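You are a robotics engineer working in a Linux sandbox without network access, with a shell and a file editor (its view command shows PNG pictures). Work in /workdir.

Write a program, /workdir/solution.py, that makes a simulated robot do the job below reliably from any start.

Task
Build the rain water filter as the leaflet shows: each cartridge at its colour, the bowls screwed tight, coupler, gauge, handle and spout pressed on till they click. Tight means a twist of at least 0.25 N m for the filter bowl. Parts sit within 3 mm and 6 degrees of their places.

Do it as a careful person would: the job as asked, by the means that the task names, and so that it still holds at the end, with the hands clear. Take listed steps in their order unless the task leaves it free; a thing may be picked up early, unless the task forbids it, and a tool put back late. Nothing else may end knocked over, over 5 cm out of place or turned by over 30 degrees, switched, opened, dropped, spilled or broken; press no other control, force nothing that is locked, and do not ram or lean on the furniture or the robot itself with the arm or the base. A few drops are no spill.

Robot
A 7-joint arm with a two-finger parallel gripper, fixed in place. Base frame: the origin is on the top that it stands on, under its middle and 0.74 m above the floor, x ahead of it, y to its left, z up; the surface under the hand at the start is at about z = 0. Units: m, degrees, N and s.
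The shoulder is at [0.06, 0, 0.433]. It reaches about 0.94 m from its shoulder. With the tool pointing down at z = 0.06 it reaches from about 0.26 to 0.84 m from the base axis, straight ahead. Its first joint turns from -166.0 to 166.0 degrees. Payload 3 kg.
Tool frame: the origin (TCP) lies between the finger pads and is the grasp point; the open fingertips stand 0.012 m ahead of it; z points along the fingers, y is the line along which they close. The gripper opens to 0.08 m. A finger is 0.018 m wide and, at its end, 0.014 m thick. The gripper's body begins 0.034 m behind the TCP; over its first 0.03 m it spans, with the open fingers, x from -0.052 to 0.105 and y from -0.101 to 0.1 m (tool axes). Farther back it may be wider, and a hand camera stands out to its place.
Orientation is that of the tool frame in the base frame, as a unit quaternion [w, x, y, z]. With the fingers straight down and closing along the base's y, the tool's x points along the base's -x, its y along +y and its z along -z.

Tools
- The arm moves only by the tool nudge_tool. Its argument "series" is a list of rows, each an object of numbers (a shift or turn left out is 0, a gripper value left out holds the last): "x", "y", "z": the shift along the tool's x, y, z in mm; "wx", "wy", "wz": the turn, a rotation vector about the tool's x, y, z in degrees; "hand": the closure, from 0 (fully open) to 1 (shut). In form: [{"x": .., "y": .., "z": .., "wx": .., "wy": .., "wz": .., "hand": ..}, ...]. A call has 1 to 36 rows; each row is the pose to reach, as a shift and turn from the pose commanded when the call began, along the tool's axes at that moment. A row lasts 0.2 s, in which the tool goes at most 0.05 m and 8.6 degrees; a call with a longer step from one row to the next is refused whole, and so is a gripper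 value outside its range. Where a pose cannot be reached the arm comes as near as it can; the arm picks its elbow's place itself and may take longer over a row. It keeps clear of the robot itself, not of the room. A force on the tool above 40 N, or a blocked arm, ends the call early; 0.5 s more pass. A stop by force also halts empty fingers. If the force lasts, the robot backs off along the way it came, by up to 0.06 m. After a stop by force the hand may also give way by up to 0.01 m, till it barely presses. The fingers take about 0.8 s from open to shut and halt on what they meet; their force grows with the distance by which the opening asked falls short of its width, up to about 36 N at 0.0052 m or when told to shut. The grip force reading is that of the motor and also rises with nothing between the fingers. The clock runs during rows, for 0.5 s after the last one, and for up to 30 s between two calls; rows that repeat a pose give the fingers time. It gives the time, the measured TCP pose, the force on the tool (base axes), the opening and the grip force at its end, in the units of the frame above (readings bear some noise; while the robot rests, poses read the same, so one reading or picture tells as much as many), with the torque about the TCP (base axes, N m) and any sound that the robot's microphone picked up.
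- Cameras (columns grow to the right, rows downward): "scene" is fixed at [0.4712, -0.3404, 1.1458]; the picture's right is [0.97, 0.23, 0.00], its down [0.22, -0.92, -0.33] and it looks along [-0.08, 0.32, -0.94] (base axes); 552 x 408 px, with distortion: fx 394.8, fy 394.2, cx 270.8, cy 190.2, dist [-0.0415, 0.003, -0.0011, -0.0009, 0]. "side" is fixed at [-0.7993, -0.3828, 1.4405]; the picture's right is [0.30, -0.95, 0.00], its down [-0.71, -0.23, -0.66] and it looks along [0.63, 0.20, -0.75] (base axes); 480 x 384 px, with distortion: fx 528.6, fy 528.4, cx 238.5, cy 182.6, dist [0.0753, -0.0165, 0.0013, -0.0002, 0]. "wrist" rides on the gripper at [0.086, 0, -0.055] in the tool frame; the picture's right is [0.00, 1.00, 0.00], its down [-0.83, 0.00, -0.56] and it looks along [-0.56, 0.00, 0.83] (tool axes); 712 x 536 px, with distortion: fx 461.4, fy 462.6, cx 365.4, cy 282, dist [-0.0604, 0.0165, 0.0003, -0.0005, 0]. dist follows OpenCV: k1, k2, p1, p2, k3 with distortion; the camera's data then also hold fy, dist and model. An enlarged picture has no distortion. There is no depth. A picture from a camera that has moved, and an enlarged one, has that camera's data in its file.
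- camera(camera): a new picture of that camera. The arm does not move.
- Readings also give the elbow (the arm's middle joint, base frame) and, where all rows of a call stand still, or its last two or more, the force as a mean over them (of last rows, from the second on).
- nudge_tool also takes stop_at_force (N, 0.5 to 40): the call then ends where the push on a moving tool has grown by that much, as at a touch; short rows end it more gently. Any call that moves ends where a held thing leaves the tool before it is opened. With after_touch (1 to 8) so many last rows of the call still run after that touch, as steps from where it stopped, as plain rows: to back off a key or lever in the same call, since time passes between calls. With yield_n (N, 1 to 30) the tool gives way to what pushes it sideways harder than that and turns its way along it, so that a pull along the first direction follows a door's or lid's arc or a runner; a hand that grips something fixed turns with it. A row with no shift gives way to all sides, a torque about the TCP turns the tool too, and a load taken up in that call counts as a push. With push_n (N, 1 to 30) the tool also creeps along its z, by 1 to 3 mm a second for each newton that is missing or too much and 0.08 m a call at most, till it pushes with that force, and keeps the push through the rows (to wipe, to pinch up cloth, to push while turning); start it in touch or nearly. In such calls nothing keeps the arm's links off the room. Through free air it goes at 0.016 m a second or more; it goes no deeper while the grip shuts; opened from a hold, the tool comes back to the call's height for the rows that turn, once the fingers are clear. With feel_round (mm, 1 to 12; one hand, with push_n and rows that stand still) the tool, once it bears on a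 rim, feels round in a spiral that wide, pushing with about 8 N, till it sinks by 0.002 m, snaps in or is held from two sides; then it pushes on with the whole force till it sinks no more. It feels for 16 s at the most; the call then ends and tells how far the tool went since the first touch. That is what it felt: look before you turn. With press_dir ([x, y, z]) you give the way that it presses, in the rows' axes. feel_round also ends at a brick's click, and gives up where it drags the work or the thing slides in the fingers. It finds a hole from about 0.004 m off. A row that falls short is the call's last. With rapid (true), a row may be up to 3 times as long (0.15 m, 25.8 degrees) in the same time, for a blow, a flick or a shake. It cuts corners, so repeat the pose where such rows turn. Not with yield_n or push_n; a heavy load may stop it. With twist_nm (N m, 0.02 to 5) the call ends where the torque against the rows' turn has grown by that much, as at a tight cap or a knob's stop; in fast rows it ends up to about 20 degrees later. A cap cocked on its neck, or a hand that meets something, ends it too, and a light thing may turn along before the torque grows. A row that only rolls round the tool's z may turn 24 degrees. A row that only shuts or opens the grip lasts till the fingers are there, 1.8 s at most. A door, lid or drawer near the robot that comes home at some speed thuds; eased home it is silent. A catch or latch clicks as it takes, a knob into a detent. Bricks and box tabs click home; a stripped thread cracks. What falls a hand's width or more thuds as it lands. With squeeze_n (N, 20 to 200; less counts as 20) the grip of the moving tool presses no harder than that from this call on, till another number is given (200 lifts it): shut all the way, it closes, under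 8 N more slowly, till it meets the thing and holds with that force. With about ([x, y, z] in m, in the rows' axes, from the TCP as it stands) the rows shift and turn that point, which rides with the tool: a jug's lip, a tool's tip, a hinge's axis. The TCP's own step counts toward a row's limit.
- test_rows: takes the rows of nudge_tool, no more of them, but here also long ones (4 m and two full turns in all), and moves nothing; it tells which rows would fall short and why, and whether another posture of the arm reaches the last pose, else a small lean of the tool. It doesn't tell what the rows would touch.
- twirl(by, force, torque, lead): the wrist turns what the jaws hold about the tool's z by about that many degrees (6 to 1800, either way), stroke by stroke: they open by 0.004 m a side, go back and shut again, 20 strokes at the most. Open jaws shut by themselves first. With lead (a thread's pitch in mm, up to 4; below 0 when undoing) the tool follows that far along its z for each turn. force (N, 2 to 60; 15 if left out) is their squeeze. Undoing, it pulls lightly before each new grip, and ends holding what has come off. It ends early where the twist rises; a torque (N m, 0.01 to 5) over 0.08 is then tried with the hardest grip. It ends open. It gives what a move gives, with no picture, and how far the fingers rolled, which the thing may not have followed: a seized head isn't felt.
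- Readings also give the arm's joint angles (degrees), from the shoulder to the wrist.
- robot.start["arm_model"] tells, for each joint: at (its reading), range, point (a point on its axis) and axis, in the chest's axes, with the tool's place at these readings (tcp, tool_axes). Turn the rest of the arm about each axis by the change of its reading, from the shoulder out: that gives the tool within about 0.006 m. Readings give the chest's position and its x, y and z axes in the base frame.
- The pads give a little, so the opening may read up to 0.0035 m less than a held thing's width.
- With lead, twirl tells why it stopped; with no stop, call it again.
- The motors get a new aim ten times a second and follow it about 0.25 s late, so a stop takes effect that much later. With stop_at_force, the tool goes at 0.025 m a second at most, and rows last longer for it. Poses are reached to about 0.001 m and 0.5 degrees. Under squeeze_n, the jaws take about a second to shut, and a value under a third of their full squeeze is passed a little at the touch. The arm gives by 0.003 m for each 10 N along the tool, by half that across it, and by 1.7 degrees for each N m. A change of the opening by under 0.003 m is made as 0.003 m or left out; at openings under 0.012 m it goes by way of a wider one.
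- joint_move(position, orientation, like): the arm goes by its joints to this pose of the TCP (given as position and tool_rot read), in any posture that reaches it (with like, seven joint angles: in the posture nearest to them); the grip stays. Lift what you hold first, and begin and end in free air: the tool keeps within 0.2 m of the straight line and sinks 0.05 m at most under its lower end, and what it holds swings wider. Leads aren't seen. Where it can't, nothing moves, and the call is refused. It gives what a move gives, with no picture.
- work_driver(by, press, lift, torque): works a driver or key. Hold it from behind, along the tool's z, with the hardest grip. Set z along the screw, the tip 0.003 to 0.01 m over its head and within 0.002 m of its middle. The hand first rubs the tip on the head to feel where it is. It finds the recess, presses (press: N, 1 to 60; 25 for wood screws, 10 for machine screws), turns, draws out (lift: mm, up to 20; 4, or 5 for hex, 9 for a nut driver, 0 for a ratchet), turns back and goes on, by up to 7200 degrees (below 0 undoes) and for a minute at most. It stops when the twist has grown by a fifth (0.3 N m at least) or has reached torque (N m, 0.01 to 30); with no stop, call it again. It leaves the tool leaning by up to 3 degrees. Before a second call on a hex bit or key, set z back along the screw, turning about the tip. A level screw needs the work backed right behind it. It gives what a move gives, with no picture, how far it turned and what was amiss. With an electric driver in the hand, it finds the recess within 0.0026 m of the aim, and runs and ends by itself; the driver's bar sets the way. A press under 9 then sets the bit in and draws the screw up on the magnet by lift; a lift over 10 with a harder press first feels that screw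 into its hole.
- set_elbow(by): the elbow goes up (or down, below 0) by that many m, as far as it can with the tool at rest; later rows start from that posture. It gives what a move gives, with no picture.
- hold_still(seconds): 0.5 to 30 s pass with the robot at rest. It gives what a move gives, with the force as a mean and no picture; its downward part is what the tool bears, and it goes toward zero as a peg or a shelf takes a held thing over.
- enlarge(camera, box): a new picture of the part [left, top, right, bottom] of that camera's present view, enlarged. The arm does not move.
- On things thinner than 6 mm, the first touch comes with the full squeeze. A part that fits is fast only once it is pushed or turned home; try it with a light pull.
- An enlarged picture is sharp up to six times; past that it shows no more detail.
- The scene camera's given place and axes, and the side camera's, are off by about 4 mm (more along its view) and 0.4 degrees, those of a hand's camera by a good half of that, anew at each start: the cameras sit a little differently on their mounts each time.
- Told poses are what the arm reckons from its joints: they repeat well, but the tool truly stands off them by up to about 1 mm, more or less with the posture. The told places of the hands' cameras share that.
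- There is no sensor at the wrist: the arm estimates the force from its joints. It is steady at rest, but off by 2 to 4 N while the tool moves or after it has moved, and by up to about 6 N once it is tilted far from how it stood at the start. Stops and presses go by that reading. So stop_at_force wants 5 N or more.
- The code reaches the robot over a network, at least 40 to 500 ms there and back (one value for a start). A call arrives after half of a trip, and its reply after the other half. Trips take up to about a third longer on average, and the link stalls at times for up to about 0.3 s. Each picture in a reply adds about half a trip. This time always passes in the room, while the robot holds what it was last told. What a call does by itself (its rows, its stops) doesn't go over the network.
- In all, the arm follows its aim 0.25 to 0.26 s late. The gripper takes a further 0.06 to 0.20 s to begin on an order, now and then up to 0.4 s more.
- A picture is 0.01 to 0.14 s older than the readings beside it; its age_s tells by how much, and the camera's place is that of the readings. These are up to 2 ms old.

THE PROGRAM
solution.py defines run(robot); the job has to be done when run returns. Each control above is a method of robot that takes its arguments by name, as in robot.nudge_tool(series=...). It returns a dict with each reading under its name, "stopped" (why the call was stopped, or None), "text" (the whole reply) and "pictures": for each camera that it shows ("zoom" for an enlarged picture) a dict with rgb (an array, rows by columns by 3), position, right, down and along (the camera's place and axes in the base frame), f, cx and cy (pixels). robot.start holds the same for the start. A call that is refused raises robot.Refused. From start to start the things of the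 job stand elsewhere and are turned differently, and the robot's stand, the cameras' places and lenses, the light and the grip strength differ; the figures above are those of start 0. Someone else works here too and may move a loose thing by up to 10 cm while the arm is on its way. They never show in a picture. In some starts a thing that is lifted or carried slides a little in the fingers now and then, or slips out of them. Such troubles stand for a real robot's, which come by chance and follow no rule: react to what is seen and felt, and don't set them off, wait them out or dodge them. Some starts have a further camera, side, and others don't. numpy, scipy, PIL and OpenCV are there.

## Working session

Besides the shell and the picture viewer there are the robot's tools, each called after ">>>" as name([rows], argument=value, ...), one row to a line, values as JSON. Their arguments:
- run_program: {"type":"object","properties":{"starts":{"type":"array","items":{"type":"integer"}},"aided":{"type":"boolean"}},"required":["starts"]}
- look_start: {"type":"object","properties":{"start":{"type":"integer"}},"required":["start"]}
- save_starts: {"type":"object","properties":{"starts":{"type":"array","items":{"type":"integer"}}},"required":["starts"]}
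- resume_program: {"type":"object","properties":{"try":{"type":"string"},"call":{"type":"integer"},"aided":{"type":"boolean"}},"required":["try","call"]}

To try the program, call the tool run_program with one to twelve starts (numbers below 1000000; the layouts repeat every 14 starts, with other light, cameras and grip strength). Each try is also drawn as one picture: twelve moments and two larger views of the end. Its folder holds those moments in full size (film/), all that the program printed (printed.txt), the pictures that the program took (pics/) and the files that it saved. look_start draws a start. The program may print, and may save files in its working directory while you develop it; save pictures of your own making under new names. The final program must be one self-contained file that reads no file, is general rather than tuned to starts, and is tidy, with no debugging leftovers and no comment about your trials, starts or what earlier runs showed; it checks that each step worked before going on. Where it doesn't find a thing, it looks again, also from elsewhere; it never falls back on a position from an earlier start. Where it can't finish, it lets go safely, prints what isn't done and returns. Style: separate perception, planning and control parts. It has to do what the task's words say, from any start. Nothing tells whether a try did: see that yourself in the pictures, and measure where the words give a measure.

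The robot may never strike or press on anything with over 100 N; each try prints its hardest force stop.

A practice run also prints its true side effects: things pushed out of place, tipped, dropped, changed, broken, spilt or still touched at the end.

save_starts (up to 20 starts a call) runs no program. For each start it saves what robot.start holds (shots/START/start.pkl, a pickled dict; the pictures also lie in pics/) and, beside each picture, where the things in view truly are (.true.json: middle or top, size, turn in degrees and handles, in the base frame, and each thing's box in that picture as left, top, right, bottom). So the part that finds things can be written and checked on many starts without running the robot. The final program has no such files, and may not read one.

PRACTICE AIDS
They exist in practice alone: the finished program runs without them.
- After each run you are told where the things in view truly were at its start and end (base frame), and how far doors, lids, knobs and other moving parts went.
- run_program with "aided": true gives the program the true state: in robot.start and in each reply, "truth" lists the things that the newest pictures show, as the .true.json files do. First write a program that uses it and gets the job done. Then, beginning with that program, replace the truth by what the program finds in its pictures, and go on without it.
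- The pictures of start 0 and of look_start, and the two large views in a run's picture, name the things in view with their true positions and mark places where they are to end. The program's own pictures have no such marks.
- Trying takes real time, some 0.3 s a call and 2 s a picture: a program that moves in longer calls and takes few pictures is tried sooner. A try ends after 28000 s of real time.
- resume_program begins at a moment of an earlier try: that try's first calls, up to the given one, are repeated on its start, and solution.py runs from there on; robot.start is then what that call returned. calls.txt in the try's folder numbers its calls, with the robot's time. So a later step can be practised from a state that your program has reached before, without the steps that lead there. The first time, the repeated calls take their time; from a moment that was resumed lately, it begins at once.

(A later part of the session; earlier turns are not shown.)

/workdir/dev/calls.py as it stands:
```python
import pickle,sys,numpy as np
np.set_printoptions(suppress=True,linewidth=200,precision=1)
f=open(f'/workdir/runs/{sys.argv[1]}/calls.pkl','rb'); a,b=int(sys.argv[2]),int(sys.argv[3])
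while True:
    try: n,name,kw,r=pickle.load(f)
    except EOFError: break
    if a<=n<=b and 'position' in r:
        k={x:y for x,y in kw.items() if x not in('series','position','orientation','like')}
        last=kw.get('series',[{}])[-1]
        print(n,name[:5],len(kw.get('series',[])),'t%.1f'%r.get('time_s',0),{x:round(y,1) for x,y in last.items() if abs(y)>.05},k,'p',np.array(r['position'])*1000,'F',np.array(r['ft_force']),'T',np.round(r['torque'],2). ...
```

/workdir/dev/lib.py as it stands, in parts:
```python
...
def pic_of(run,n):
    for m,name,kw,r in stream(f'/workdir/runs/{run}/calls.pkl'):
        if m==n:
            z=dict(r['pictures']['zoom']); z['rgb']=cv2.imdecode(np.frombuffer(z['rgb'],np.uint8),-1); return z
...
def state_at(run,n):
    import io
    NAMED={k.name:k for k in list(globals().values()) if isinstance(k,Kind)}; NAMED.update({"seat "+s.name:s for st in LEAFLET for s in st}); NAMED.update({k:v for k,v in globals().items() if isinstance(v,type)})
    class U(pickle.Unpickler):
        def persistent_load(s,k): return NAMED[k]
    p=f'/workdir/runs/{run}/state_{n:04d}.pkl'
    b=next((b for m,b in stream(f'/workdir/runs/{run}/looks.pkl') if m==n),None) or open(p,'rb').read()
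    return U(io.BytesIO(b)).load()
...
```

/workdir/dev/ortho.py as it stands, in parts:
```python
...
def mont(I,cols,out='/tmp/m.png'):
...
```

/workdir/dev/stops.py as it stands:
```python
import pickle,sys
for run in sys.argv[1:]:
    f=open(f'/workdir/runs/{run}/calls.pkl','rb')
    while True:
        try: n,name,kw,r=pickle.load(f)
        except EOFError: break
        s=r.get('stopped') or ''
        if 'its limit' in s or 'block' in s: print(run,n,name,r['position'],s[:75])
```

>>> run_program(starts=[82,83,84,85,94,97])

```text
start 82: the program ran to its end; ended at 2334 s after 917 calls; force stops 1, the hardest at 40 N; side effects: none; picture: runs/041_start82/film.png
truly, at the start (base frame, m): bowl seal middle [0.526, 0.025, 0.018], turned -133.0 degrees; mesh cartridge middle [0.671, 0.273, 0.045], turned -76.0 degrees; cartridge plug middle [0.297, -0.154, 0.014], turned 68.0 degrees; bowl seal middle [0.462, -0.045, 0.018], turned -133.0 degrees; sediment cartridge middle [0.672, 0.164, 0.045], turned 163.0 degrees; cartridge plug middle [0.263, 0.098, 0.014], turned 125.0 degrees; bowl seal middle [0.398, -0.115, 0.018], turned -133.0 degrees; carbon cartridge middle [0.535, 0.329, 0.045], turned -47.0 degrees; cartridge plug middle [0.168, -0.072, 0.014], turned -92.0 degrees; inlet strainer middle [0.211, -0.322, 0.014], turned 118.0 degrees; filter bowl middle [0.607, 0.469, 0.029], turned 148.0 degrees; filter bowl middle [0.781, 0.413, 0.029], turned -53.0 degrees; filter bowl middle [0.829, 0.252, 0.029], turned -159.0 degrees; hose coupler middle [0.222, -0.201, 0.062], turned -135.0 degrees; pressure gauge middle [0.134, -0.201, 0.028], turned -135.0 degrees; tap handle middle [0.091, -0.245, 0.041], turned -135.0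 degrees
truly, at the end (base frame, m): bowl seal middle [0.445, 0.143, 0.042], turned 24.0 degrees; mesh cartridge middle [0.445, 0.141, 0.103], turned 173.0 degrees; cartridge plug middle [0.378, 0.073, 0.153], turned 152.0 degrees; bowl seal middle [0.378, 0.074, 0.042], turned 29.0 degrees; sediment cartridge middle [0.378, 0.074, 0.103], turned -140.0 degrees; cartridge plug middle [0.312, 0.007, 0.154], turned 143.0 degrees; bowl seal middle [0.31, 0.007, 0.042], turned 165.0 degrees; carbon cartridge middle [0.312, 0.007, 0.103], turned -45.0 degrees; cartridge plug middle [0.446, 0.141, 0.152], turned -144.0 degrees; inlet strainer middle [0.525, 0.182, 0.076], turned 151.0 degrees; filter bowl middle [0.311, 0.007, 0.11], turned 133.0 degrees; filter bowl middle [0.445, 0.142, 0.11], turned 147.0 degrees; filter bowl middle [0.378, 0.074, 0.11], turned -167.0 degrees; hose coupler middle [0.525, 0.182, 0.087], turned -43.0 degrees; pressure gauge middle [0.486, 0.221, 0.061], turned -136.0 degrees; tap handle middle [0.281, -0.066, 0.068], turned -135.0 degrees
The filter is built.

start 83: the program ran to its end; ended at 2111 s after 946 calls; force stops 2, the hardest at 79 N; side effects: none; picture: runs/041_start83/film.png
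truly, at the start (base frame, m): bowl seal middle [0.374, 0.284, 0.018], turned -101.0 degrees; mesh cartridge middle [0.257, 0.42, 0.045], turned 113.0 degrees; cartridge plug middle [0.367, -0.31, 0.014], turned -125.0 degrees; bowl seal middle [0.356, 0.19, 0.018], turned -101.0 degrees; sediment cartridge middle [0.387, 0.408, 0.045], turned 172.0 degrees; cartridge plug middle [0.402, -0.218, 0.014], turned -173.0 degrees; bowl seal middle [0.338, 0.097, 0.018], turned -101.0 degrees; carbon cartridge middle [0.068, 0.355, 0.045], turned -123.0 degrees; cartridge plug middle [0.333, -0.066, 0.014], turned 178.0 degrees; inlet strainer middle [0.409, -0.056, 0.014], turned -160.0 degrees; filter bowl middle [0.15, 0.54, 0.029], turned 89.0 degrees; filter bowl middle [0.258, 0.563, 0.029], turned 66.0 degrees; filter bowl middle [0.411, 0.512, 0.029], turned -137.0 degrees; hose coupler middle [0.262, -0.173, 0.062], turned -89.0 degrees; pressure gauge middle [0.201, -0.236, 0.028], turned -89.0 degrees; tap handle middle [0.201, -0.298, 0.041], turned -89.0 degrees
truly, at the end (base frame, m): bowl seal middle [0.214, 0.214, 0.042], turned 45.0 degrees; mesh cartridge middle [0.216, 0.215, 0.103], turned 94.0 degrees; cartridge plug middle [0.215, 0.215, 0.152], turned -40.0 degrees; bowl seal middle [0.215, 0.121, 0.042], turned -44.0 degrees; sediment cartridge middle [0.216, 0.12, 0.103], turned -175.0 degrees; cartridge plug middle [0.216, 0.119, 0.152], turned -92.0 degrees; bowl seal middle [0.214, 0.025, 0.042], turned -153.0 degrees; carbon cartridge middle [0.216, 0.025, 0.103], turned 156.0 degrees; cartridge plug middle [0.216, 0.025, 0.152], turned -138.0 degrees; inlet strainer middle [0.243, 0.3, 0.076], turned -119.0 degrees; filter bowl middle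 [0.215, 0.025, 0.11], turned 176.0 degrees; filter bowl middle [0.215, 0.215, 0.11], turned -123.0 degrees; filter bowl middle [0.215, 0.12, 0.11], turned -179.0 degrees; hose coupler middle [0.243, 0.3, 0.087], turned 3.0 degrees; pressure gauge middle [0.187, 0.3, 0.061], turned -91.0 degrees; tap handle middle [0.245, -0.048, 0.068], turned -89.0 degrees
seal 3: it has shifted in the fingers
The filter is built.

start 84: the program ran to its end; ended at 1914 s after 892 calls; force stops 0; side effects: none; picture: runs/041_start84/film.png
truly, at the start (base frame, m): bowl seal middle [0.58, 0.041, 0.018], turned -145.0 degrees; mesh cartridge middle [0.751, 0.2, 0.045], turned -179.0 degrees; cartridge plug middle [0.172, 0.025, 0.014], turned -131.0 degrees; bowl seal middle [0.502, -0.013, 0.018], turned -145.0 degrees; sediment cartridge middle [0.682, 0.086, 0.045], turned -41.0 degrees; cartridge plug middle [0.335, -0.185, 0.014], turned -76.0 degrees; bowl seal middle [0.424, -0.068, 0.018], turned -145.0 degrees; carbon cartridge middle [0.525, 0.295, 0.045], turned -40.0 degrees; cartridge plug middle [0.15, -0.37, 0.014], turned -161.0 degrees; inlet strainer middle [0.091, -0.385, 0.014], turned -139.0 degrees; filter bowl middle [0.616, 0.222, 0.065], turned -173.0 degrees; filter bowl middle [0.732, 0.352, 0.029], turned -59.0 degrees; filter bowl middle [0.881, 0.241, 0.029], turned -100.0 degrees; hose coupler middle [0.221, -0.177, 0.062], turned -131.0 degrees; pressure gauge middle [0.133, -0.183, 0.028], turned -131.0 degrees; tap handle middle [0.093, -0.23, 0.041], turned -131.0 degrees
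truly, at the end (base frame, m): bowl seal middle [0.378, 0.074, 0.042], turned -4.0 degrees; mesh cartridge middle [0.445, 0.141, 0.103], turned 161.0 degrees; cartridge plug middle [0.311, 0.007, 0.152], turned -103.0 degrees; bowl seal middle [0.31, 0.007, 0.042], turned -14.0 degrees; sediment cartridge middle [0.378, 0.074, 0.103], turned -38.0 degrees; cartridge plug middle [0.377, 0.074, 0.152], turned -40.0 degrees; bowl seal middle [0.446, 0.142, 0.042], turned -173.0 degrees; carbon cartridge middle [0.311, 0.008, 0.103], turned -130.0 degrees; cartridge plug middle [0.446, 0.142, 0.152], turned 127.0 degrees; inlet strainer middle [0.525, 0.181, 0.076], turned -62.0 degrees; filter bowl middle [0.311, 0.007, 0.11], turned -10.0 degrees; filter bowl middle [0.378, 0.074, 0.11], turned 177.0 degrees; filter bowl middle [0.445, 0.142, 0.11], turned 147.0 degrees; hose coupler middle [0.525, 0.182, 0.087], turned -62.0 degrees; pressure gauge middle [0.486, 0.221, 0.061], turned -135.0 degrees; tap handle middle [0.281, -0.066, 0.068], turned -135.0 degrees
seal 3: it has slipped out of the fingers
The filter is built.

start 85: the program ran to its end; ended at 2075 s after 865 calls; force stops 0; side effects: none; picture: runs/041_start85/film.png
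truly, at the start (base frame, m): bowl seal middle [0.349, 0.503, 0.018], turned -94.0 degrees; mesh cartridge middle [0.167, 0.605, 0.045], turned -71.0 degrees; cartridge plug middle [0.355, 0.248, 0.014], turned -13.0 degrees; bowl seal middle [0.342, 0.408, 0.018], turned -94.0 degrees; sediment cartridge middle [0.298, 0.592, 0.045], turned -62.0 degrees; cartridge plug middle [0.363, 0.091, 0.014], turned 152.0 degrees; bowl seal middle [0.334, 0.313, 0.018], turned -94.0 degrees; carbon cartridge middle [-0.02, 0.485, 0.045], turned -132.0 degrees; cartridge plug middle [0.402, 0.019, 0.014], turned 93.0 degrees; inlet strainer middle [0.361, -0.076, 0.014], turned -115.0 degrees; filter bowl middle [0.094, 0.733, 0.029], turned 69.0 degrees; filter bowl middle [0.246, 0.826, 0.029], turned -115.0 degrees; filter bowl middle [0.304, 0.687, 0.065], turned -68.0 degrees; hose coupler middle [0.296, -0.029, 0.062], turned -90.0 degrees; pressure gauge middle [0.234, -0.09, 0.028], turned -90.0 degrees; tap handle middle [0.234, -0.152, 0.041], turned -90.0 degrees
truly, at the end (base frame, m): bowl seal middle [0.215, 0.415, 0.042], turned 1.0 degrees; mesh cartridge middle [0.215, 0.414, 0.103], turned 137.0 degrees; cartridge plug middle [0.215, 0.225, 0.152], turned 50.0 degrees; bowl seal middle [0.214, 0.321, 0.042], turned 112.0 degrees; sediment cartridge middle [0.215, 0.32, 0.103], turned -65.0 degrees; cartridge plug middle [0.214, 0.319, 0.152], turned -179.0 degrees; bowl seal middle [0.214, 0.225, 0.042], turned 86.0 degrees; carbon cartridge middle [0.215, 0.224, 0.103], turned -159.0 degrees; cartridge plug middle [0.215, 0.415, 0.152], turned -145.0 degrees; inlet strainer middle [0.243, 0.499, 0.076], turned -34.0 degrees; filter bowl middle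 [0.215, 0.32, 0.11], turned -133.0 degrees; filter bowl middle [0.215, 0.415, 0.11], turned -122.0 degrees; filter bowl middle [0.215, 0.225, 0.11], turned -73.0 degrees; hose coupler middle [0.243, 0.5, 0.087], turned -46.0 degrees; pressure gauge middle [0.187, 0.5, 0.061], turned -90.0 degrees; tap handle middle [0.245, 0.152, 0.068], turned -90.0 degrees
plug 1: it has slipped out of the fingers
plug 1: it lies otherwise than it seemed
plug 1: it lies otherwise than it seemed
plug 1: it lies otherwise than it seemed
The filter is built.

start 94: the program ran to its end; ended at 1885 s after 800 calls; force stops 1, the hardest at 54 N; side effects: none; picture: runs/041_start94/film.png
truly, at the start (base frame, m): bowl seal middle [0.572, -0.323, 0.018], turned -175.0 degrees; mesh cartridge middle [0.804, -0.217, 0.045], turned -153.0 degrees; cartridge plug middle [0.178, -0.409, 0.014], turned -122.0 degrees; bowl seal middle [0.477, -0.332, 0.018], turned -175.0 degrees; sediment cartridge middle [0.675, -0.319, 0.045], turned 11.0 degrees; cartridge plug middle [0.189, -0.175, 0.014], turned 118.0 degrees; bowl seal middle [0.383, -0.341, 0.018], turned -175.0 degrees; carbon cartridge middle [0.685, -0.086, 0.045], turned 172.0 degrees; cartridge plug middle [0.225, -0.301, 0.014], turned -7.0 degrees; inlet strainer middle [0.313, -0.349, 0.014], turned -127.0 degrees; filter bowl middle [0.879, -0.114, 0.029], turned -29.0 degrees; filter bowl middle [0.889, -0.3, 0.065], turned -161.0 degrees; filter bowl middle [0.806, -0.347, 0.029], turned 119.0 degrees; hose coupler middle [0.128, -0.277, 0.062], turned -177.0 degrees; pressure gauge middle [0.063, -0.218, 0.028], turned -177.0 degrees; tap handle middle [0.001, -0.221, 0.041], turned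 -177.0 degrees
truly, at the end (base frame, m): bowl seal middle [0.565, -0.215, 0.042], turned -60.0 degrees; mesh cartridge middle [0.564, -0.215, 0.103], turned -145.0 degrees; cartridge plug middle [0.565, -0.216, 0.152], turned 173.0 degrees; bowl seal middle [0.47, -0.216, 0.042], turned -90.0 degrees; sediment cartridge middle [0.47, -0.215, 0.103], turned -152.0 degrees; cartridge plug middle [0.47, -0.215, 0.152], turned -101.0 degrees; bowl seal middle [0.375, -0.216, 0.042], turned 56.0 degrees; carbon cartridge middle [0.375, -0.215, 0.103], turned -126.0 degrees; cartridge plug middle [0.375, -0.215, 0.152], turned -80.0 degrees; inlet strainer middle [0.65, -0.243, 0.076], turned 68.0 degrees; filter bowl middle [0.47, -0.215, 0.11], turned 148.0 degrees; filter bowl middle [0.565, -0.215, 0.11], turned -160.0 degrees; filter bowl middle [0.375, -0.215, 0.11], turned 87.0 degrees; hose coupler middle [0.65, -0.243, 0.087], turned -131.0 degrees; pressure gauge middle [0.65, -0.187, 0.061], turned 179.0 degrees; tap handle middle [0.302, -0.245, 0.068], turned -180.0 degrees
The filter is built.

start 97: the program ran to its end; ended at 2630 s after 1269 calls; force stops 2, the hardest at 45 N; side effects: none; picture: runs/041_start97/film.png
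truly, at the start (base frame, m): bowl seal middle [0.374, 0.284, 0.018], turned -101.0 degrees; mesh cartridge middle [0.257, 0.42, 0.045], turned 113.0 degrees; cartridge plug middle [0.367, -0.31, 0.014], turned -125.0 degrees; bowl seal middle [0.356, 0.19, 0.018], turned -101.0 degrees; sediment cartridge middle [0.387, 0.408, 0.045], turned 172.0 degrees; cartridge plug middle [0.402, -0.218, 0.014], turned -173.0 degrees; bowl seal middle [0.338, 0.097, 0.018], turned -101.0 degrees; carbon cartridge middle [0.068, 0.355, 0.045], turned -123.0 degrees; cartridge plug middle [0.333, -0.066, 0.014], turned 178.0 degrees; inlet strainer middle [0.409, -0.056, 0.014], turned -160.0 degrees; filter bowl middle [0.15, 0.54, 0.029], turned 89.0 degrees; filter bowl middle [0.258, 0.563, 0.029], turned 66.0 degrees; filter bowl middle [0.411, 0.512, 0.029], turned -137.0 degrees; hose coupler middle [0.262, -0.173, 0.062], turned -89.0 degrees; pressure gauge middle [0.201, -0.236, 0.028], turned -89.0 degrees; tap handle middle [0.201, -0.298, 0.041], turned -89.0 degrees
truly, at the end (base frame, m): bowl seal middle [0.214, 0.214, 0.042], turned 106.0 degrees; mesh cartridge middle [0.215, 0.216, 0.103], turned 103.0 degrees; cartridge plug middle [0.215, 0.215, 0.152], turned -32.0 degrees; bowl seal middle [0.215, 0.12, 0.042], turned 12.0 degrees; sediment cartridge middle [0.215, 0.119, 0.103], turned -178.0 degrees; cartridge plug middle [0.214, 0.119, 0.152], turned -99.0 degrees; bowl seal middle [0.215, 0.025, 0.042], turned -112.0 degrees; carbon cartridge middle [0.214, 0.025, 0.103], turned 154.0 degrees; cartridge plug middle [0.215, 0.025, 0.152], turned -139.0 degrees; inlet strainer middle [0.243, 0.3, 0.076], turned -149.0 degrees; filter bowl middle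 [0.215, 0.025, 0.11], turned 125.0 degrees; filter bowl middle [0.215, 0.215, 0.11], turned -124.0 degrees; filter bowl middle [0.215, 0.12, 0.11], turned -125.0 degrees; hose coupler middle [0.243, 0.3, 0.087], turned 40.0 degrees; pressure gauge middle [0.187, 0.3, 0.061], turned -89.0 degrees; tap handle middle [0.244, -0.179, 0.033], turned 103.0 degrees
bowl 3: it has slipped out of the fingers
spout: it has shifted in the fingers
spout: no way there
handle: the arm was stopped on its way
handle: it does not come upright
handle: the hand cannot get at it
handle: the hand cannot get at it
handle: the hand cannot get at it
handle: the hand cannot get at it
handle: the hand cannot get at it
handle: the hand cannot get at it
handle: the hand cannot get at it
handle: the hand cannot get at it
handle: the hand cannot get at it
handle: the hand cannot get at it
Not done: handle
```

```bash
cd /workdir; python dev/stops.py 041_start82 041_start83 041_start94 041_start97; sed -n '/===== spout/,$p' runs/041_start97/log.txt | grep -v "correction\|refused" | cut -c1-150 | head -120
```

```text
041_start82 312 nudge_tool [0.4203, 0.1546, 0.0708] stopped in row 1: the force on the tool passed its limit at 40 N (the readi
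041_start83 160 nudge_tool [0.2144, 0.1203, 0.057] stopped in row 4: the force on the tool passed its limit at 79 N (the readi
041_start83 409 nudge_tool [0.2215, 0.0231, 0.1682] stopped in row 27: the force on the tool passed its limit at 40 N (the read
041_start94 576 nudge_tool [0.5664, -0.2153, 0.1646] stopped in row 3: the force on the tool passed its limit at 54 N (the readi
041_start97 702 nudge_tool [0.2135, 0.2127, 0.1666] stopped in row 3: the force on the tool passed its limit at 40 N (the readi
041_start97 932 joint_move [0.2167, -0.303, 0.1764] the force on the tool passed its limit at 45 N (the readings are from after
 873 1703 ===== spout [713 MB]
 878 1749 enter cost 1.0 tilt 45 w 10 pitch 45 p [ 266. -299.   93.] q [-34.  12.  -5. 136. -28.  71. -25.]
 879 1752 find_again spout [ 264.3 -296.1    1.4] d [ 0.4 -0.8 -4.1] tilt 2
 881 1755 find_again spout [ 264.2 -295.6   -3. ] d [-0.1  0.5 -4.4] tilt 3
 883 1759 shut gap 9.0 force 37.2
 896 1779 enter cost 3.0 tilt 45 w 10 pitch 45 p [190. -64. 131.] q [ 61.  91. -90. 161.  61. 126. -45.]
 897 1781 fit_held spout 0.84 d [ 10.6  -0.3 -10.5] [ 0.6 -0.5  0.2]
 897 1781 >> spout: it has shifted in the fingers
 898 1783 ===== spout [713 MB]
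 907 1785 >> spout: no way there
 907 1785 ===== spout [713 MB]
 913 1796 enter cost 3.9 tilt 46 w 10 pitch 46 p [190. -64. 116.] q [-102.  -40.   69.  171.   44.   87.  -17.]
 914 1798 fit_held spout 0.84 d [ 0.3 -0.2 -0.2] [-0.   0.1 -0. ]
 916 1808 fit_held spout 0.83 d [ 0.3  0.5 -0. ] [-0.4 -0.1  0.4]
 918 1815 nudge_tool STOP stopped in row 22: the force on the tool changed by as much as was ask None F [2.2, -1.3, 1.2] p [0.19, -0.0648, 0.1222]
 920 1818 nudge_tool STOP None snap F [0.6, 1.7, 15.5] p [0.1896, -0.0641, 0.1209]
 924 1822 press limit 30.0 load [-0.1  1.5 30.3] over floor 10.7
 928 1830 nudge_tool STOP None pop F [2.1, -2.6, -0.4] p [0.189, -0.0628, 0.2449]
 929 1832 height_at spout -2.8
 929 1832 ===== handle [713 MB]
 932 1841 joint_move STOP the force on the tool passed its limit at 45 N (the readings are from  None F [2.0, -1.7, 0.3] p [0.2167, -0.303, 0.1764]
 933 1843 >> handle: the arm was stopped on its way
 933 1843 ===== handle [713 MB]
 949 1863 study handle [ 156. -276.   43.] doubt True shade 0.00
 949 1863 find_parts missing []
 954 1872 find_again handle None
 969 1892 study handle [ 163. -278.   33.] doubt False shade 0.00
 969 1892 find_parts missing []
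 975 1919 enter cost 0.2 tilt 15 w 0 pitch 15 p [ 149. -313.   41.] q [ -61.    7.  -12.  159.   -4.   29. -189.]
 981 1932 find_parts missing ['handle']
 983 1936 study handle [ 176. -248.   33.] doubt False shade 0.00
 983 1936 find_parts missing []
 985 1957 enter cost 0.5 tilt 30 w 0 pitch 30 p [ 129. -234.   42.] q [-56.   4. -17. 163.   3.  43.  -1.]
 992 1974 study handle [ 195. -261.   33.] doubt True shade 0.00
 992 1974 find_parts missing []
 994 1976 find_again handle [ 203.  -274.3   36.1] d [ 0.4 -0.2 -0.1] tilt 102
 994 1976 study handle [ 195. -261.   33.] doubt False shade 0.00
 996 1999 enter cost 0.3 tilt 15 w 0 pitch 15 p [ 162. -286.   41.] q [ -68.    4.   -2.  163.   -5.   28. -185.]
1002 2011 find_parts missing ['handle']
1004 2014 study handle [ 226. -243.   32.] doubt False shade 0.00
1004 2014 find_parts missing []
1006 2038 enter cost 0.2 tilt 15 w 0 pitch 15 p [ 213. -276.   41.] q [ -57.    5.   -3.  161.    0.   29. -181.]
1012 2051 study handle [ 242. -203.   33.] doubt True shade 0.00
1012 2051 find_parts missing []
1014 2053 find_again handle [ 236.3 -217.7   36.2] d [ 0.6 -0.4 -0.2] tilt 103
1014 2053 study handle [ 242. -203.   33.] doubt False shade 0.00
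1017 2079 enter cost 0.4 tilt 30 w 0 pitch 30 p [ 285. -213.   42.] q [-54.  11.   7. 152.   7.  47.   7.]
1021 2090 >> handle: it does not come upright
1021 2090 ===== handle [713 MB]
1024 2094 study handle [ 202. -189.   33.] doubt True shade 0.00
1024 2094 find_parts missing []
1026 2096 find_again handle [ 195.8 -203.7   36.2] d [-0.1 -0.3 -0.1] tilt 103
1026 2096 study handle [ 202. -189.   33.] doubt False shade 0.00
1029 2112 enter cost 0.6 tilt 30 w 0 pitch 30 p [ 248. -175.   42.] q [-28.   5. -17. 161.  12.  44.   3.]
1036 2129 find_parts missing ['handle']
1038 2137 find_parts missing ['handle']
1053 2155 find_parts missing ['handle']
1062 2165 find_parts missing ['handle']
1064 2168 study handle [ 169. -191.   33.] doubt True shade 0.00
1064 2168 find_parts missing []
1073 2184 find_again handle [ 157.7 -199.7   35.9] d [ 0.6  0.9 -0.5] tilt 102
1073 2184 study handle [ 170. -190.   33.] doubt False shade 0.00
1076 2194 enter cost 1.0 tilt 45 w 0 pitch 45 p [ 132. -203.   42.] q [-75.   9.  -2. 158.  11.  57.   3.]
1084 2210 study handle [ 206. -178.   33.] doubt True shade 0.00
1084 2210 find_parts missing []
1086 2213 find_again handle [ 195.  -188.7   35.7] d [ 0.1  0.3 -0.3] tilt 102
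1086 2213 study handle [ 206. -178.   32.] doubt False shade 0.00
1090 2226 enter cost 1.3 tilt 45 w 0 pitch 45 p [ 184. -140.   42.] q [-53.   6.  -5. 164.  16.  54.   3.]
1093 2232 nudge_tool STOP stopped in row 8: the force on the tool changed by as much as was aske None F [-1.6, -2.1, 0.3] p [0.195, -0.1597, 0.0413]
1097 2240 find_parts missing ['handle']
1099 2242 find_parts missing ['handle']
1114 2256 study handle [ 209. -191.   33.] doubt True shade 0.00
1114 2256 find_parts missing []
1119 2262 find_again handle [ 197.9 -200.3   36.1] d [ 1.4  0.3 -0.3] tilt 103
1119 2262 study handle [ 210. -191.   33.] doubt False shade 0.00
1122 2276 enter cost 0.6 tilt 30 w 0 pitch 30 p [ 176. -208.   42.] q [-52.   3. -11. 164.  10.  43.   3.]
1129 2288 find_parts missing ['handle']
1131 2290 find_parts missing ['handle']
1146 2304 find_parts missing ['handle']
1162 2323 find_parts missing ['handle']
1164 2325 find_parts missing ['handle']
1172 2340 find_parts missing ['handle']
1174 2342 study handle [ 238. -185.   26.] doubt True shade 0.00
1174 2342 find_parts missing []
1232 2394 >> handle: the hand cannot get at it
1232 2394 ===== handle [713 MB]
1238 2400 >> handle: the hand cannot get at it
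1238 2400 ===== handle [713 MB]
1240 2403 >> handle: the hand cannot get at it
1240 2403 ===== handle [713 MB]
1244 2408 >> handle: the hand cannot get at it
1244 2408 ===== handle [713 MB]
1248 2414 >> handle: the hand cannot get at it
1248 2414 ===== handle [713 MB]
1253 2419 >> handle: the hand cannot get at it
1253 2419 ===== handle [713 MB]
1255 2421 >> handle: the hand cannot get at it
1255 2421 ===== handle [713 MB]
1259 2426 >> handle: the hand cannot get at it
1259 2426 ===== handle [713 MB]
1263 2431 >> handle: the hand cannot get at it
1263 2431 ===== handle [713 MB]
1268 2436 >> handle: the hand cannot get at it
1268 2436 ===== withdrawing [713 MB]
1268 2436 ===== withdrawing [713 MB]
1269 2438 >> Not done: handle
1269 2438 end
```

```bash
cd /workdir && python dev/calls.py 041_start97 913 934 50; ls runs/041_start97/pics | tail -5; ls runs/041_start97/pics | grep "^09[0-4]\|^9[0-4]" | grep png; grep -n "def crop_at\|def pic_of\|def view_at\|def vcrop\|def mont\|def state_at" -A3 dev/lib.py | head -40
```

```text
915 nudge 15 t1838.5 {'x': -71.5, 'y': -1.4, 'z': 69.3, 'wy': 0.1} {'stop_at_force': 11.0} p [189.8 -64.3 142.2] F [ 2.2 -2.4 -0.6] T [0.41, 0.22, 0.08] gap 8.7  
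917 nudge 2 t1841.7 {'x': -1.0, 'y': 0.1, 'z': 0.3, 'wx': 0.5, 'wy': -0.2, 'wz': -0.4} {'stop_at_force': 11.0} p [190.5 -64.8 140.9] F [ 2.4 -4.   0.2] T [0.38, 0.12, -0.09] gap 8.7  
918 nudge 30 t1846.5 {'x': -20.3, 'y': -0.7, 'z': 20.2, 'wx': 0.2, 'wy': -0.2} {'stop_at_force': 6.0} p [190.  -64.8 122.2] F [ 2.2 -1.3  1.2] T [0.19, 0.05, 0.05] gap 8.7 stopped in row 22: the force on the tool changed b 
919 nudge 3 t1847.7 {'x': -1.4, 'z': 1.4} {} p [190.1 -65.  122. ] F [ 1.3 -1.   9.2] T [0.25, 0.05, -0.04] gap 8.7  
920 nudge 4 t1849.1 {'x': -1.1, 'z': 2.1} {} p [189.6 -64.1 120.9] F [ 0.6  1.7 15.5] T [0.07, -0.15, -0.05] gap 8.7  snap
921 nudge 4 t1850.5 {'x': -0.9, 'z': 2.5} {} p [189.5 -64.1 120.9] F [ 1.8  0.9 24.5] T [0.02, -0.13, 0.0] gap 8.7  
922 nudge 3 t1851.7 {'x': -0.6, 'y': 0.1, 'z': 1.7} {} p [189.7 -64.2 120.3] F [ 0.3 -0.7 30.4] T [0.16, -0.06, 0.05] gap 8.7  
923 nudge 2 t1852.7 {'z': 0.3} {} p [189.6 -64.2 120. ] F [ 2.3 -2.5 30.2] T [0.18, -0.04, 0.05] gap 8.7  
924 nudge 2 t1853.6 {'x': -0.1, 'z': 0.2} {} p [189.6 -64.2 120. ] F [ 2.3 -2.5 30.5] T [0.16, -0.04, 0.05] gap 8.7  
925 nudge 7 t1855.6 {'x': 2.9, 'y': 0.1, 'z': -5.1} {} p [189.7 -64.2 120. ] F [ 0.7 -0.4  4.9] T [0.23, -0.04, 0.04] gap 8.7  
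926 nudge 2 t1856.6 {'x': 0.8, 'z': -0.1} {} p [189.6 -64.2 120. ] F [ 2.9 -2.8 -0.3] T [0.28, -0.02, 0.02] gap 8.7  
927 nudge 1 t1857.6 {'hand': 0.8} {} p [188.7 -63.5 119.9] F [ 0.4 -0.9  0.3] T [0.2, 0.01, -0.1] gap 18.8  
928 nudge 13 t1863.6 {'x': 89.3, 'y': 0.9, 'z': -88.2} {'stop_at_force': 25.0} p [189.  -62.8 244.9] F [ 2.1 -2.6 -0.4] T [0.34, -0.01, -0.05] gap 18.8  pop
930 nudge 1 t1868.2 {'hand': 0.3} {} p [189.  -62.8 244.7] F [ 2.1 -2.5 -0.5] T [0.33, -0.02, -0.05] gap 58.9  
931 joint 0 t1870.2 {} {} p [ 226.9 -158.6  267. ] F [ 1.9 -2.  -3. ] T [0.55, 0.18, -0.21] gap 58.9  
932 joint 0 t1872.2 {} {} p [ 216.7 -303.   176.4] F [ 2.  -1.7  0.3] T [0.47, 0.11, -0.07] gap 58.9 the force on the tool passed its limit at 45 N (th 
933 nudge 6 t1875.0 {'x': 34.6, 'y': -1.2, 'z': -36.1} {'stop_at_force': 25.0} p [ 217.1 -303.   227.7] F [ 2.7 -1.3 -3.9] T [0.29, 0.44, -0.31] gap 58.9  
934 joint 0 t1877.9 {} {} p [ 127.9 -449.5  418.3] F [ 0.9 -0.7 -1.1] T [0.34, 0.03, -0.17] gap 58.9  
990_zoom.png
997_zoom.json
997_zoom.png
999_zoom.json
999_zoom.png
091_zoom.png
901_zoom.png
909_zoom.png
911_zoom.png
923_zoom.png
925_zoom.png
933_zoom.png
939_zoom.png
941_zoom.png
63:def pic_of(run,n):
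64-    for m,name,kw,r in stream(f'/workdir/runs/{run}/calls.pkl'):
65-        if m==n:
66-            z=dict(r['pictures']['zoom']); z['rgb']=cv2.imdecode(np.frombuffer(z['rgb'],np.uint8),-1); return z
67:def crop_at(run,n,p,half=.05,size=400,items=()):
68-    v=View(pic_of(run,n),Pose(),(0.05,-0.005)); p=np.array(p,float); u=v.project(p); h=half/v.pixel_size(p); sc=size/2/h
69-    im=cv2.getRectSubPix(overlay(v,items,sc,False),(size,size),tuple((u*sc).astype(float)))[::-1,::-1].copy(); cv2.putText(im,str(n),(3,14),0,.5,(0,255,255),1); return im
70:def state_at(run,n):
71-    import io
72-    NAMED={k.name:k for k in list(globals().values()) if isinstance(k,Kind)}; NAMED.update({"seat "+s.name:s for st in LEAFLET for s in st}); NAMED.update({k:v for k,v in globals().items() if isinstance(v,type)})
73-    class U(pickle.Unpickler):
--
78:def view_at(run,n,st=None):
79-    st=st or state_at(run,n); last=None
80-    for m,name,kw,r in stream(f'/workdir/runs/{run}/calls.pkl'):
81-        if 'joint angles' in r: last=r
--
86:def vcrop(v,p,half=.05,size=330,items=(),occ=()):
87-    p=np.array(p,float); u=v.project(p); h=half/v.pixel_size(p); sc=size/2/h
88-    im=cv2.getRectSubPix(overlay(v,items,sc,False,occ),(size,size),tuple((u*sc).astype(float)))[::-1,::-1].copy(); cv2.putText(im,str(getattr(v,'n','')),(3,14),0,.5,(0,255,255),1); return im
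89-def show(run,ns,kind,half=.06,size=380,cols=4,pt=None):
```

View /workdir/runs/041_start97/film.png

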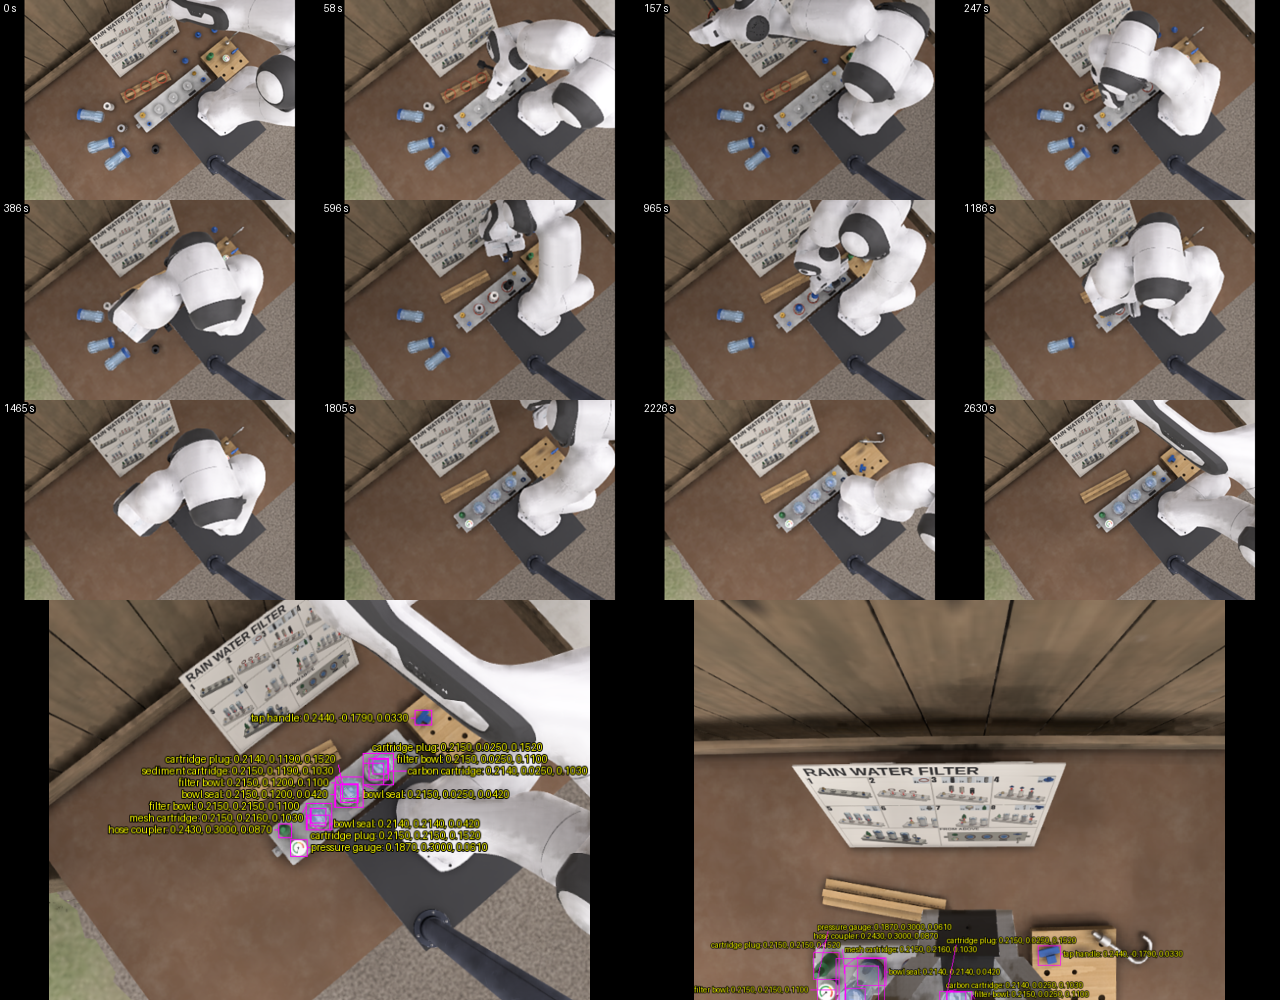

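```bash
cd /workdir && cat > /tmp/v.py <<'EOF'
exec(open('dev/lib.py').read())
ims=[]
for n in (882,897,916,929):
    try: z=pic_of('041_start97',n)
    except Exception as e: z=pic_of('041_start97',n-1)
    im=z['rgb'][::-1,::-1].copy(); cv2.putText(im,str(n),(3,20),0,.7,(0,255,255),2); ims.append(im)
mont(ims,2)
st=state_at('041_start97',929)
EOF
python /tmp/v.py 2>&1 | tail -3; sed -n '/^class Grasp/,/^def swivelled/p' src/h_plan.py
```

```text
class Grasp:
    """A way to hold or touch a part: the tool's pose in the part's frame, and the width between the fingers.

    The slack is how far the fingertips may reach below the tops of things that they are meant to touch at a seat.
    """

    def __init__(self, pose, width, cost=0.0, opening=None, slack=0.0, carries=True, inserts=True):
        self.pose, self.width, self.cost, self.slack, self.carries = pose, width, cost, slack, carries
        self.opening = min(round(0.008 + 1.1 * width, 3), JAW_RANGE) if opening is None else opening
        self.pitch = angle_between(pose.axis, -Z)
        self.inserts = inserts and self.pitch < 91  # whether the fingers stay clear of the seat when the part goes home

    def moved_to(self, pose):
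        return Grasp(pose, self.width, self.cost, self.opening, self.slack, inserts=self.inserts)

    def in_line_with(self, other, kind):
        """This grasp, in the frame of that twin of the part in which it is most like another."""
        return self.moved_to(kind.nearest(self.pose.inverse(), other.pose.inverse()).inverse())


def tips_at(point, pitch):
    """The tool's pose, pitched from straight down, that has the lowest edge of its fingertips at a point."""
    R = turn(Y, 180 + pitch)
    return Pose(point - R @ (-0.009 * np.sign(pitch), 0, FINGER_TIP), R)


# A seal is taken by its wall, so that it stays round, or by its faces if it stands on edge.
# It is pressed down by two fingers astride the boss.
SEAL_GRASPS = [Grasp(tips_at(np.array([0.003 * np.sign(pitch), side * 0.027, 0]), pitch), 0.0046, abs(pitch) / 15,
                     slack=0.022, inserts=abs(pitch) < 20)
               for side in (-1, 1) for pitch in (0, -15, 15, -30, 30, -45, 45)]
SEAL_GRASPS += [Grasp(Pose((0.0274, 0, 0.00225), turn(Z, swing) @ np.column_stack([-side * Y, side * Z, -X])).ahead(-0.004),
                      0.0045, 1.0 + abs(swing) / 100, inserts=False)
                for side in (-1, 1) for swing in range(-60, 61, 30)]
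SEAL_PRESSES = [Grasp(tips_at(0.0045 * Z, pitch), 0.052, opening=0.052, slack=0.022, carries=False)
                for pitch in range(-45, 46, 15)]
BOWL_TURNS = [Grasp(Pose(0.113 * Z, turn(Y, 180 + pitch)), 0.0586, abs(pitch) / 20, opening=0.068, carries=False)
              for pitch in range(-45, 46, 15)]
PUSHES = [Grasp(tips_at(0 * Z, pitch), 0.0, opening=0.0, slack=0.0001, carries=False) for pitch in range(-60, 61, 15)]
PICK_SLACK = 0.003
RAKE_ABOVE, RAKE_BELOW = 0.006, 0.012  # where the coupler's mouth is, from the top of a part, as it comes and as it draws
RAKE_PLAY = 0.004  # how far the part lags behind in the coupler's bore


def pinches(kind, start, end, width, R):
    """(cost, pose) for the tool axes R, with a grip's line between the pads and the hand clear of the part."""
    line = np.linspace(start, end, 15) / 1000
    length, found = np.linalg.norm(line[-1] - line[0]), []
    tips = fingers(round(width + 1.5)).points(0.003) @ R.T
    tips, hand = np.concatenate([tips, tips - 0.0012 * Z]), HAND.points(0.008) @ R.T
    for back in (0.0, 0.003, 0.006, 0.010):
        x, _, z = np.moveaxis((line - line[:, None]) @ R + back * Z, -1, 0)
        pinched = length * ((np.abs(x) < 0.008) & (z > -0.005) & (z < FINGER_TIP)).mean(1)
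        costs = 1 - pinched / min(length, 0.016) + 20 * np.linalg.norm(line - line.mean(0), axis=1) + 25 * back
        for index in np.argsort(costs)[:15 if length < 0.015 else 8]:
            pose = Pose(line[index], R).ahead(-back)
            if (pinched[index] >= min(0.006, 0.6 * length) and kind.shape.distance(tips + pose.p).min() > 0.0003
                    and kind.shape.distance(hand + pose.p).min() > 0.003):
                found.append((costs[index] + 4.0 * (kind is SPOUT and foot_hidden(kind, pose, width)), pose))
                break
    return found


def foot_hidden(kind, tool, width):
    """Whether the hand's camera would see next to nothing of the lower end of a part that is held from a pose."""
    points, normals, _ = kind.shape.surface(0.004)
    camera = tool @ CAMERA
    points = points[(points[:, 2] < 0.045) & (((camera.p - points) * normals).sum(1) > 0)]
    seen = (np.abs(unit(points - camera.p) @ camera.R[:, 1]) < 0.47) & ~kind.shape.hides(points, camera.p)
    back = tool.inverse()
    return (seen & ~fingers(round(width)).hides(back(points), back(camera.p))).sum() < 0.4 * len(points) - 1


@functools.cache
def grasps(kind):
    """The grasps of a part: its grips at every pitch at which the hand stays clear of it."""
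    if kind is SEAL:
        return SEAL_GRASPS
    found = []
    for (start, end, width, closings, grip_cost), pitch in itertools.product(GRIPS[kind], range(-165, 181, 15)):
        for closing in closings[:1 if kind.round else None]:
            for cost, pose in pinches(kind, start, end, width, turn(Z, closing) @ turn(Y, 180 + pitch)):
                too_low = pose(fingers(round(width)).corners)[:, 2].min() < kind.stem - 0.001
                found += [Grasp(Pose(R=turn(Z, other - closing)) @ pose, width / 1000, grip_cost + cost, inserts=not too_low)
                          for other in (closings if kind.round else [closing])]
    return found


def sag(kind):
    """How far a part may slide down in the fingers while it is carried."""
    return min(0.5 * kind.shape.size, 0.035)


def swivelled(kind, pose):
```

View /tmp/m.png

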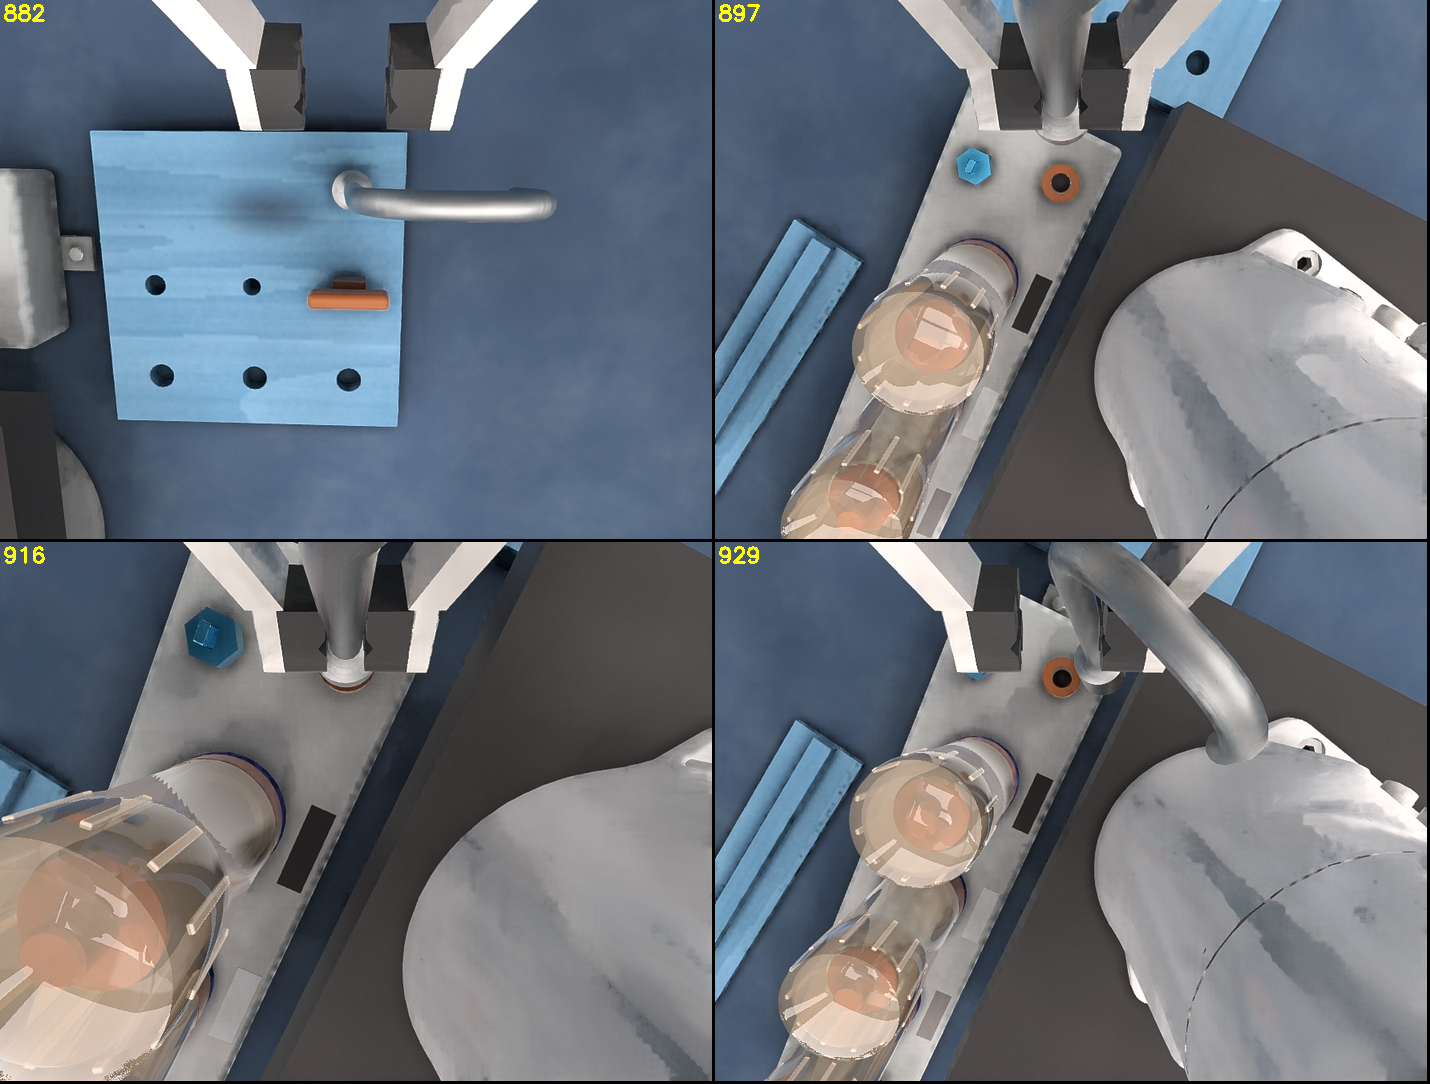

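```bash
cd /workdir && sed -n '/^class Kind/,/^def at_mm\|^DECK\|^# The manifold/p' src/c_kit.py | head -75; grep -n "spout" runs/041_start97/log.txt | head -8 | cut -c1-120; sed -n '/^class Space/,/^class Grasp/p' src/h_plan.py
```

```text
class Kind:
    """A sort of thing: its shape and the ways in which it can rest on a level top.

    A rest is a turn about x and then about y, the usual one first; the leanings are poses that need a prop.
    Let go in a tipping pose, it falls into a more upright rest. The symmetry tells in how many turns about z
    the thing is the same. The stem is the length by which it sinks into a hole.
    """

    def __init__(self, name, shape, paint, rests=((0, 0),), symmetry=24, stem=0.0, reversible=False, tipping=()):
        self.name, self.shape, self.paint, self.stem, self.reversible = name, shape, paint, stem, reversible
        self.twins = [Pose(R=turn(Z, 360 * k / symmetry)) for k in range(symmetry)]
        self.round = all(isinstance(solid, Lathe) for solid in shape.solids)
        self.rests, self.tipping = ([self.on_level(turn(Y, about_y) @ turn(X, about_x)) for about_x, about_y in turns]
                                    for turns in (rests, tipping))
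        self.leanings = [self.on_level(turn(Y, tilt) @ turn(Z, spin)) for tilt in range(15, 90 if reversible else 180, 15)
                         for spin in range(0, 360 // symmetry, 30)]

    def on_level(self, R):
        """The pose with a certain turn in which the thing's lowest point is at no height."""
        return Pose(-Z * (self.shape.points(self.shape.size / 20) @ R[2]).min(), R)

    def leans(self, pose):
        """Whether a pose is none of the rests, nor upright."""
        if self.round:
            return all(abs(angle_between(pose.axis * way, Z) - angle_between(rest.axis, Z)) > 2.0
                       for rest in self.rests for way in (1, -1)[:1 + self.reversible])
        return all(angle_between((pose @ twin).R[2], up) > 2.0 for twin in self.twins for up in [Z] + [rest.R[2] for rest in self.rests])

    def alike(self, pose):
        """The poses in which the thing is as good as at a given one."""
        return [pose @ twin for twin in self.twins]

    def nearest(self, pose, other):
        """The pose that is as good as a given one and turned the least from another."""
        if self.reversible and pose.axis @ other.axis < 0:
            pose = pose @ Pose().turned(turn(X, 180), self.shape.centre)
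        if len(self.twins) > 4:
            return Pose(pose.p, turn_onto(other.axis, pose.axis) @ other.R)
        return min(self.alike(pose), key=lambda twin: twin.gap_to(other)[1])


class Thing:
    """Something on the table, where it was last seen. A part that is built in is fixed."""

    def __init__(self, kind, pose, fixed=False):
        self.kind, self.pose, self.fixed = kind, pose, fixed
        self.shade = 0.0  # how bright it is, which tells the cartridges apart
        self.doubtful, self.seen_from = False, []  # whether it wants a look from near by, and whence it has had one

    @property
    def centre(self):
        return self.pose(self.kind.shape.centre)

    @property
    def body(self):
        return self.kind.shape, self.pose


# The manifold's x runs to its inlet, its y to the side with the colour labels.
19:  40  172 study spout [ 264. -325.   86.] doubt True shade 0.00
27:  53  203 find_again spout [ 263.9 -295.2    5.5] d [ 0.5  2.9 -1.9] tilt 2
28:  53  203 study spout [ 266. -325.   83.] doubt False shade 0.00
471: 873 1703 ===== spout [713 MB]
473: 879 1752 find_again spout [ 264.3 -296.1    1.4] d [ 0.4 -0.8 -4.1] tilt 2
474: 881 1755 find_again spout [ 264.2 -295.6   -3. ] d [-0.1  0.5 -4.4] tilt 3
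480: 897 1781 fit_held spout 0.84 d [ 10.6  -0.3 -10.5] [ 0.6 -0.5  0.2]
482: 897 1781 >> spout: it has shifted in the fingers
class Space:
    """The tops of all things as height maps, grown sideways by a few margins."""

    CELL, CORNER, CELLS = 0.002, np.array([-0.6, -1.2]), (1200, 1000)
    MARGINS = np.array([0.002, 0.004, 0.008, 0.014, 0.024, 0.036])

    def __init__(self, scene, but=()):
        heights = np.zeros(self.CELLS, np.float32)
        if scene.table is not None:  # far beyond the table's edge, anything may stand
            heights[:] = 2.0
            cv2.fillConvexPoly(heights, np.int32(self.cells(scene.table)[::-1]).T, 0.0)
            cv2.circle(heights, self.cells(np.zeros(3))[::-1], int(0.64 / self.CELL), 0.0, -1)
        cv2.circle(heights, self.cells(POLE)[::-1], int(0.05 / self.CELL), 2.0, -1)
        for thing in scene.things:
            if thing not in but:
                points = thing.pose(thing.kind.shape.points(0.0014))
                np.maximum.at(heights, self.cells(points), points[:, 2].astype(np.float32))
        self.maps = []
        for growth in np.diff(self.MARGINS, prepend=0):
            size = 2 * round(growth / self.CELL) + 1
            heights = cv2.dilate(heights, cv2.getStructuringElement(cv2.MORPH_ELLIPSE, (size, size)))
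            self.maps.append(heights)

    def cells(self, points):
        return tuple(np.clip((points[..., axis] - float(self.CORNER[axis])) / self.CELL + 0.5, 0,
                             self.CELLS[1 - axis] - 1).astype(np.int32) for axis in (1, 0))

    def sunk(self, points, level):
        """How deep the deepest of some points (..., n, 3) lies in the things, grown by a margin."""
        return (self.maps[level][self.cells(points)] - points[..., 2]).max(-1)

    def room(self, points, above=1.0):
        """The greatest margin that sets of points (m, n, 3) keep sideways, and a share of it above things."""
        rows, columns = self.cells(points)
        cells, heights = rows * self.CELLS[1] + columns, points[..., 2]
        room, free = np.zeros(len(points)), np.arange(len(points))
        for tops, margin in zip(self.maps, self.MARGINS):
            free = free[(heights[free] - tops.take(cells[free])).min(1) > above * margin]
            room[free] = margin
        return room


def placed(points, R, p):
    """Points (n, 3) at each of many poses: (m, n, 3)."""
    return np.float32(points) @ np.float32(R).transpose(0, 2, 1) + np.float32(p)[:, None]


def stacked(poses):
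    return np.array([pose.R for pose in poses]), np.array([pose.p for pose in poses])


def narrowness(room, least, weight):
    """A cost that grows as the room shrinks, and is infinite below the least."""
    return np.where(room < least, np.inf, weight / np.maximum(room, least) - weight / Space.MARGINS[-1])


class Grasp:
```

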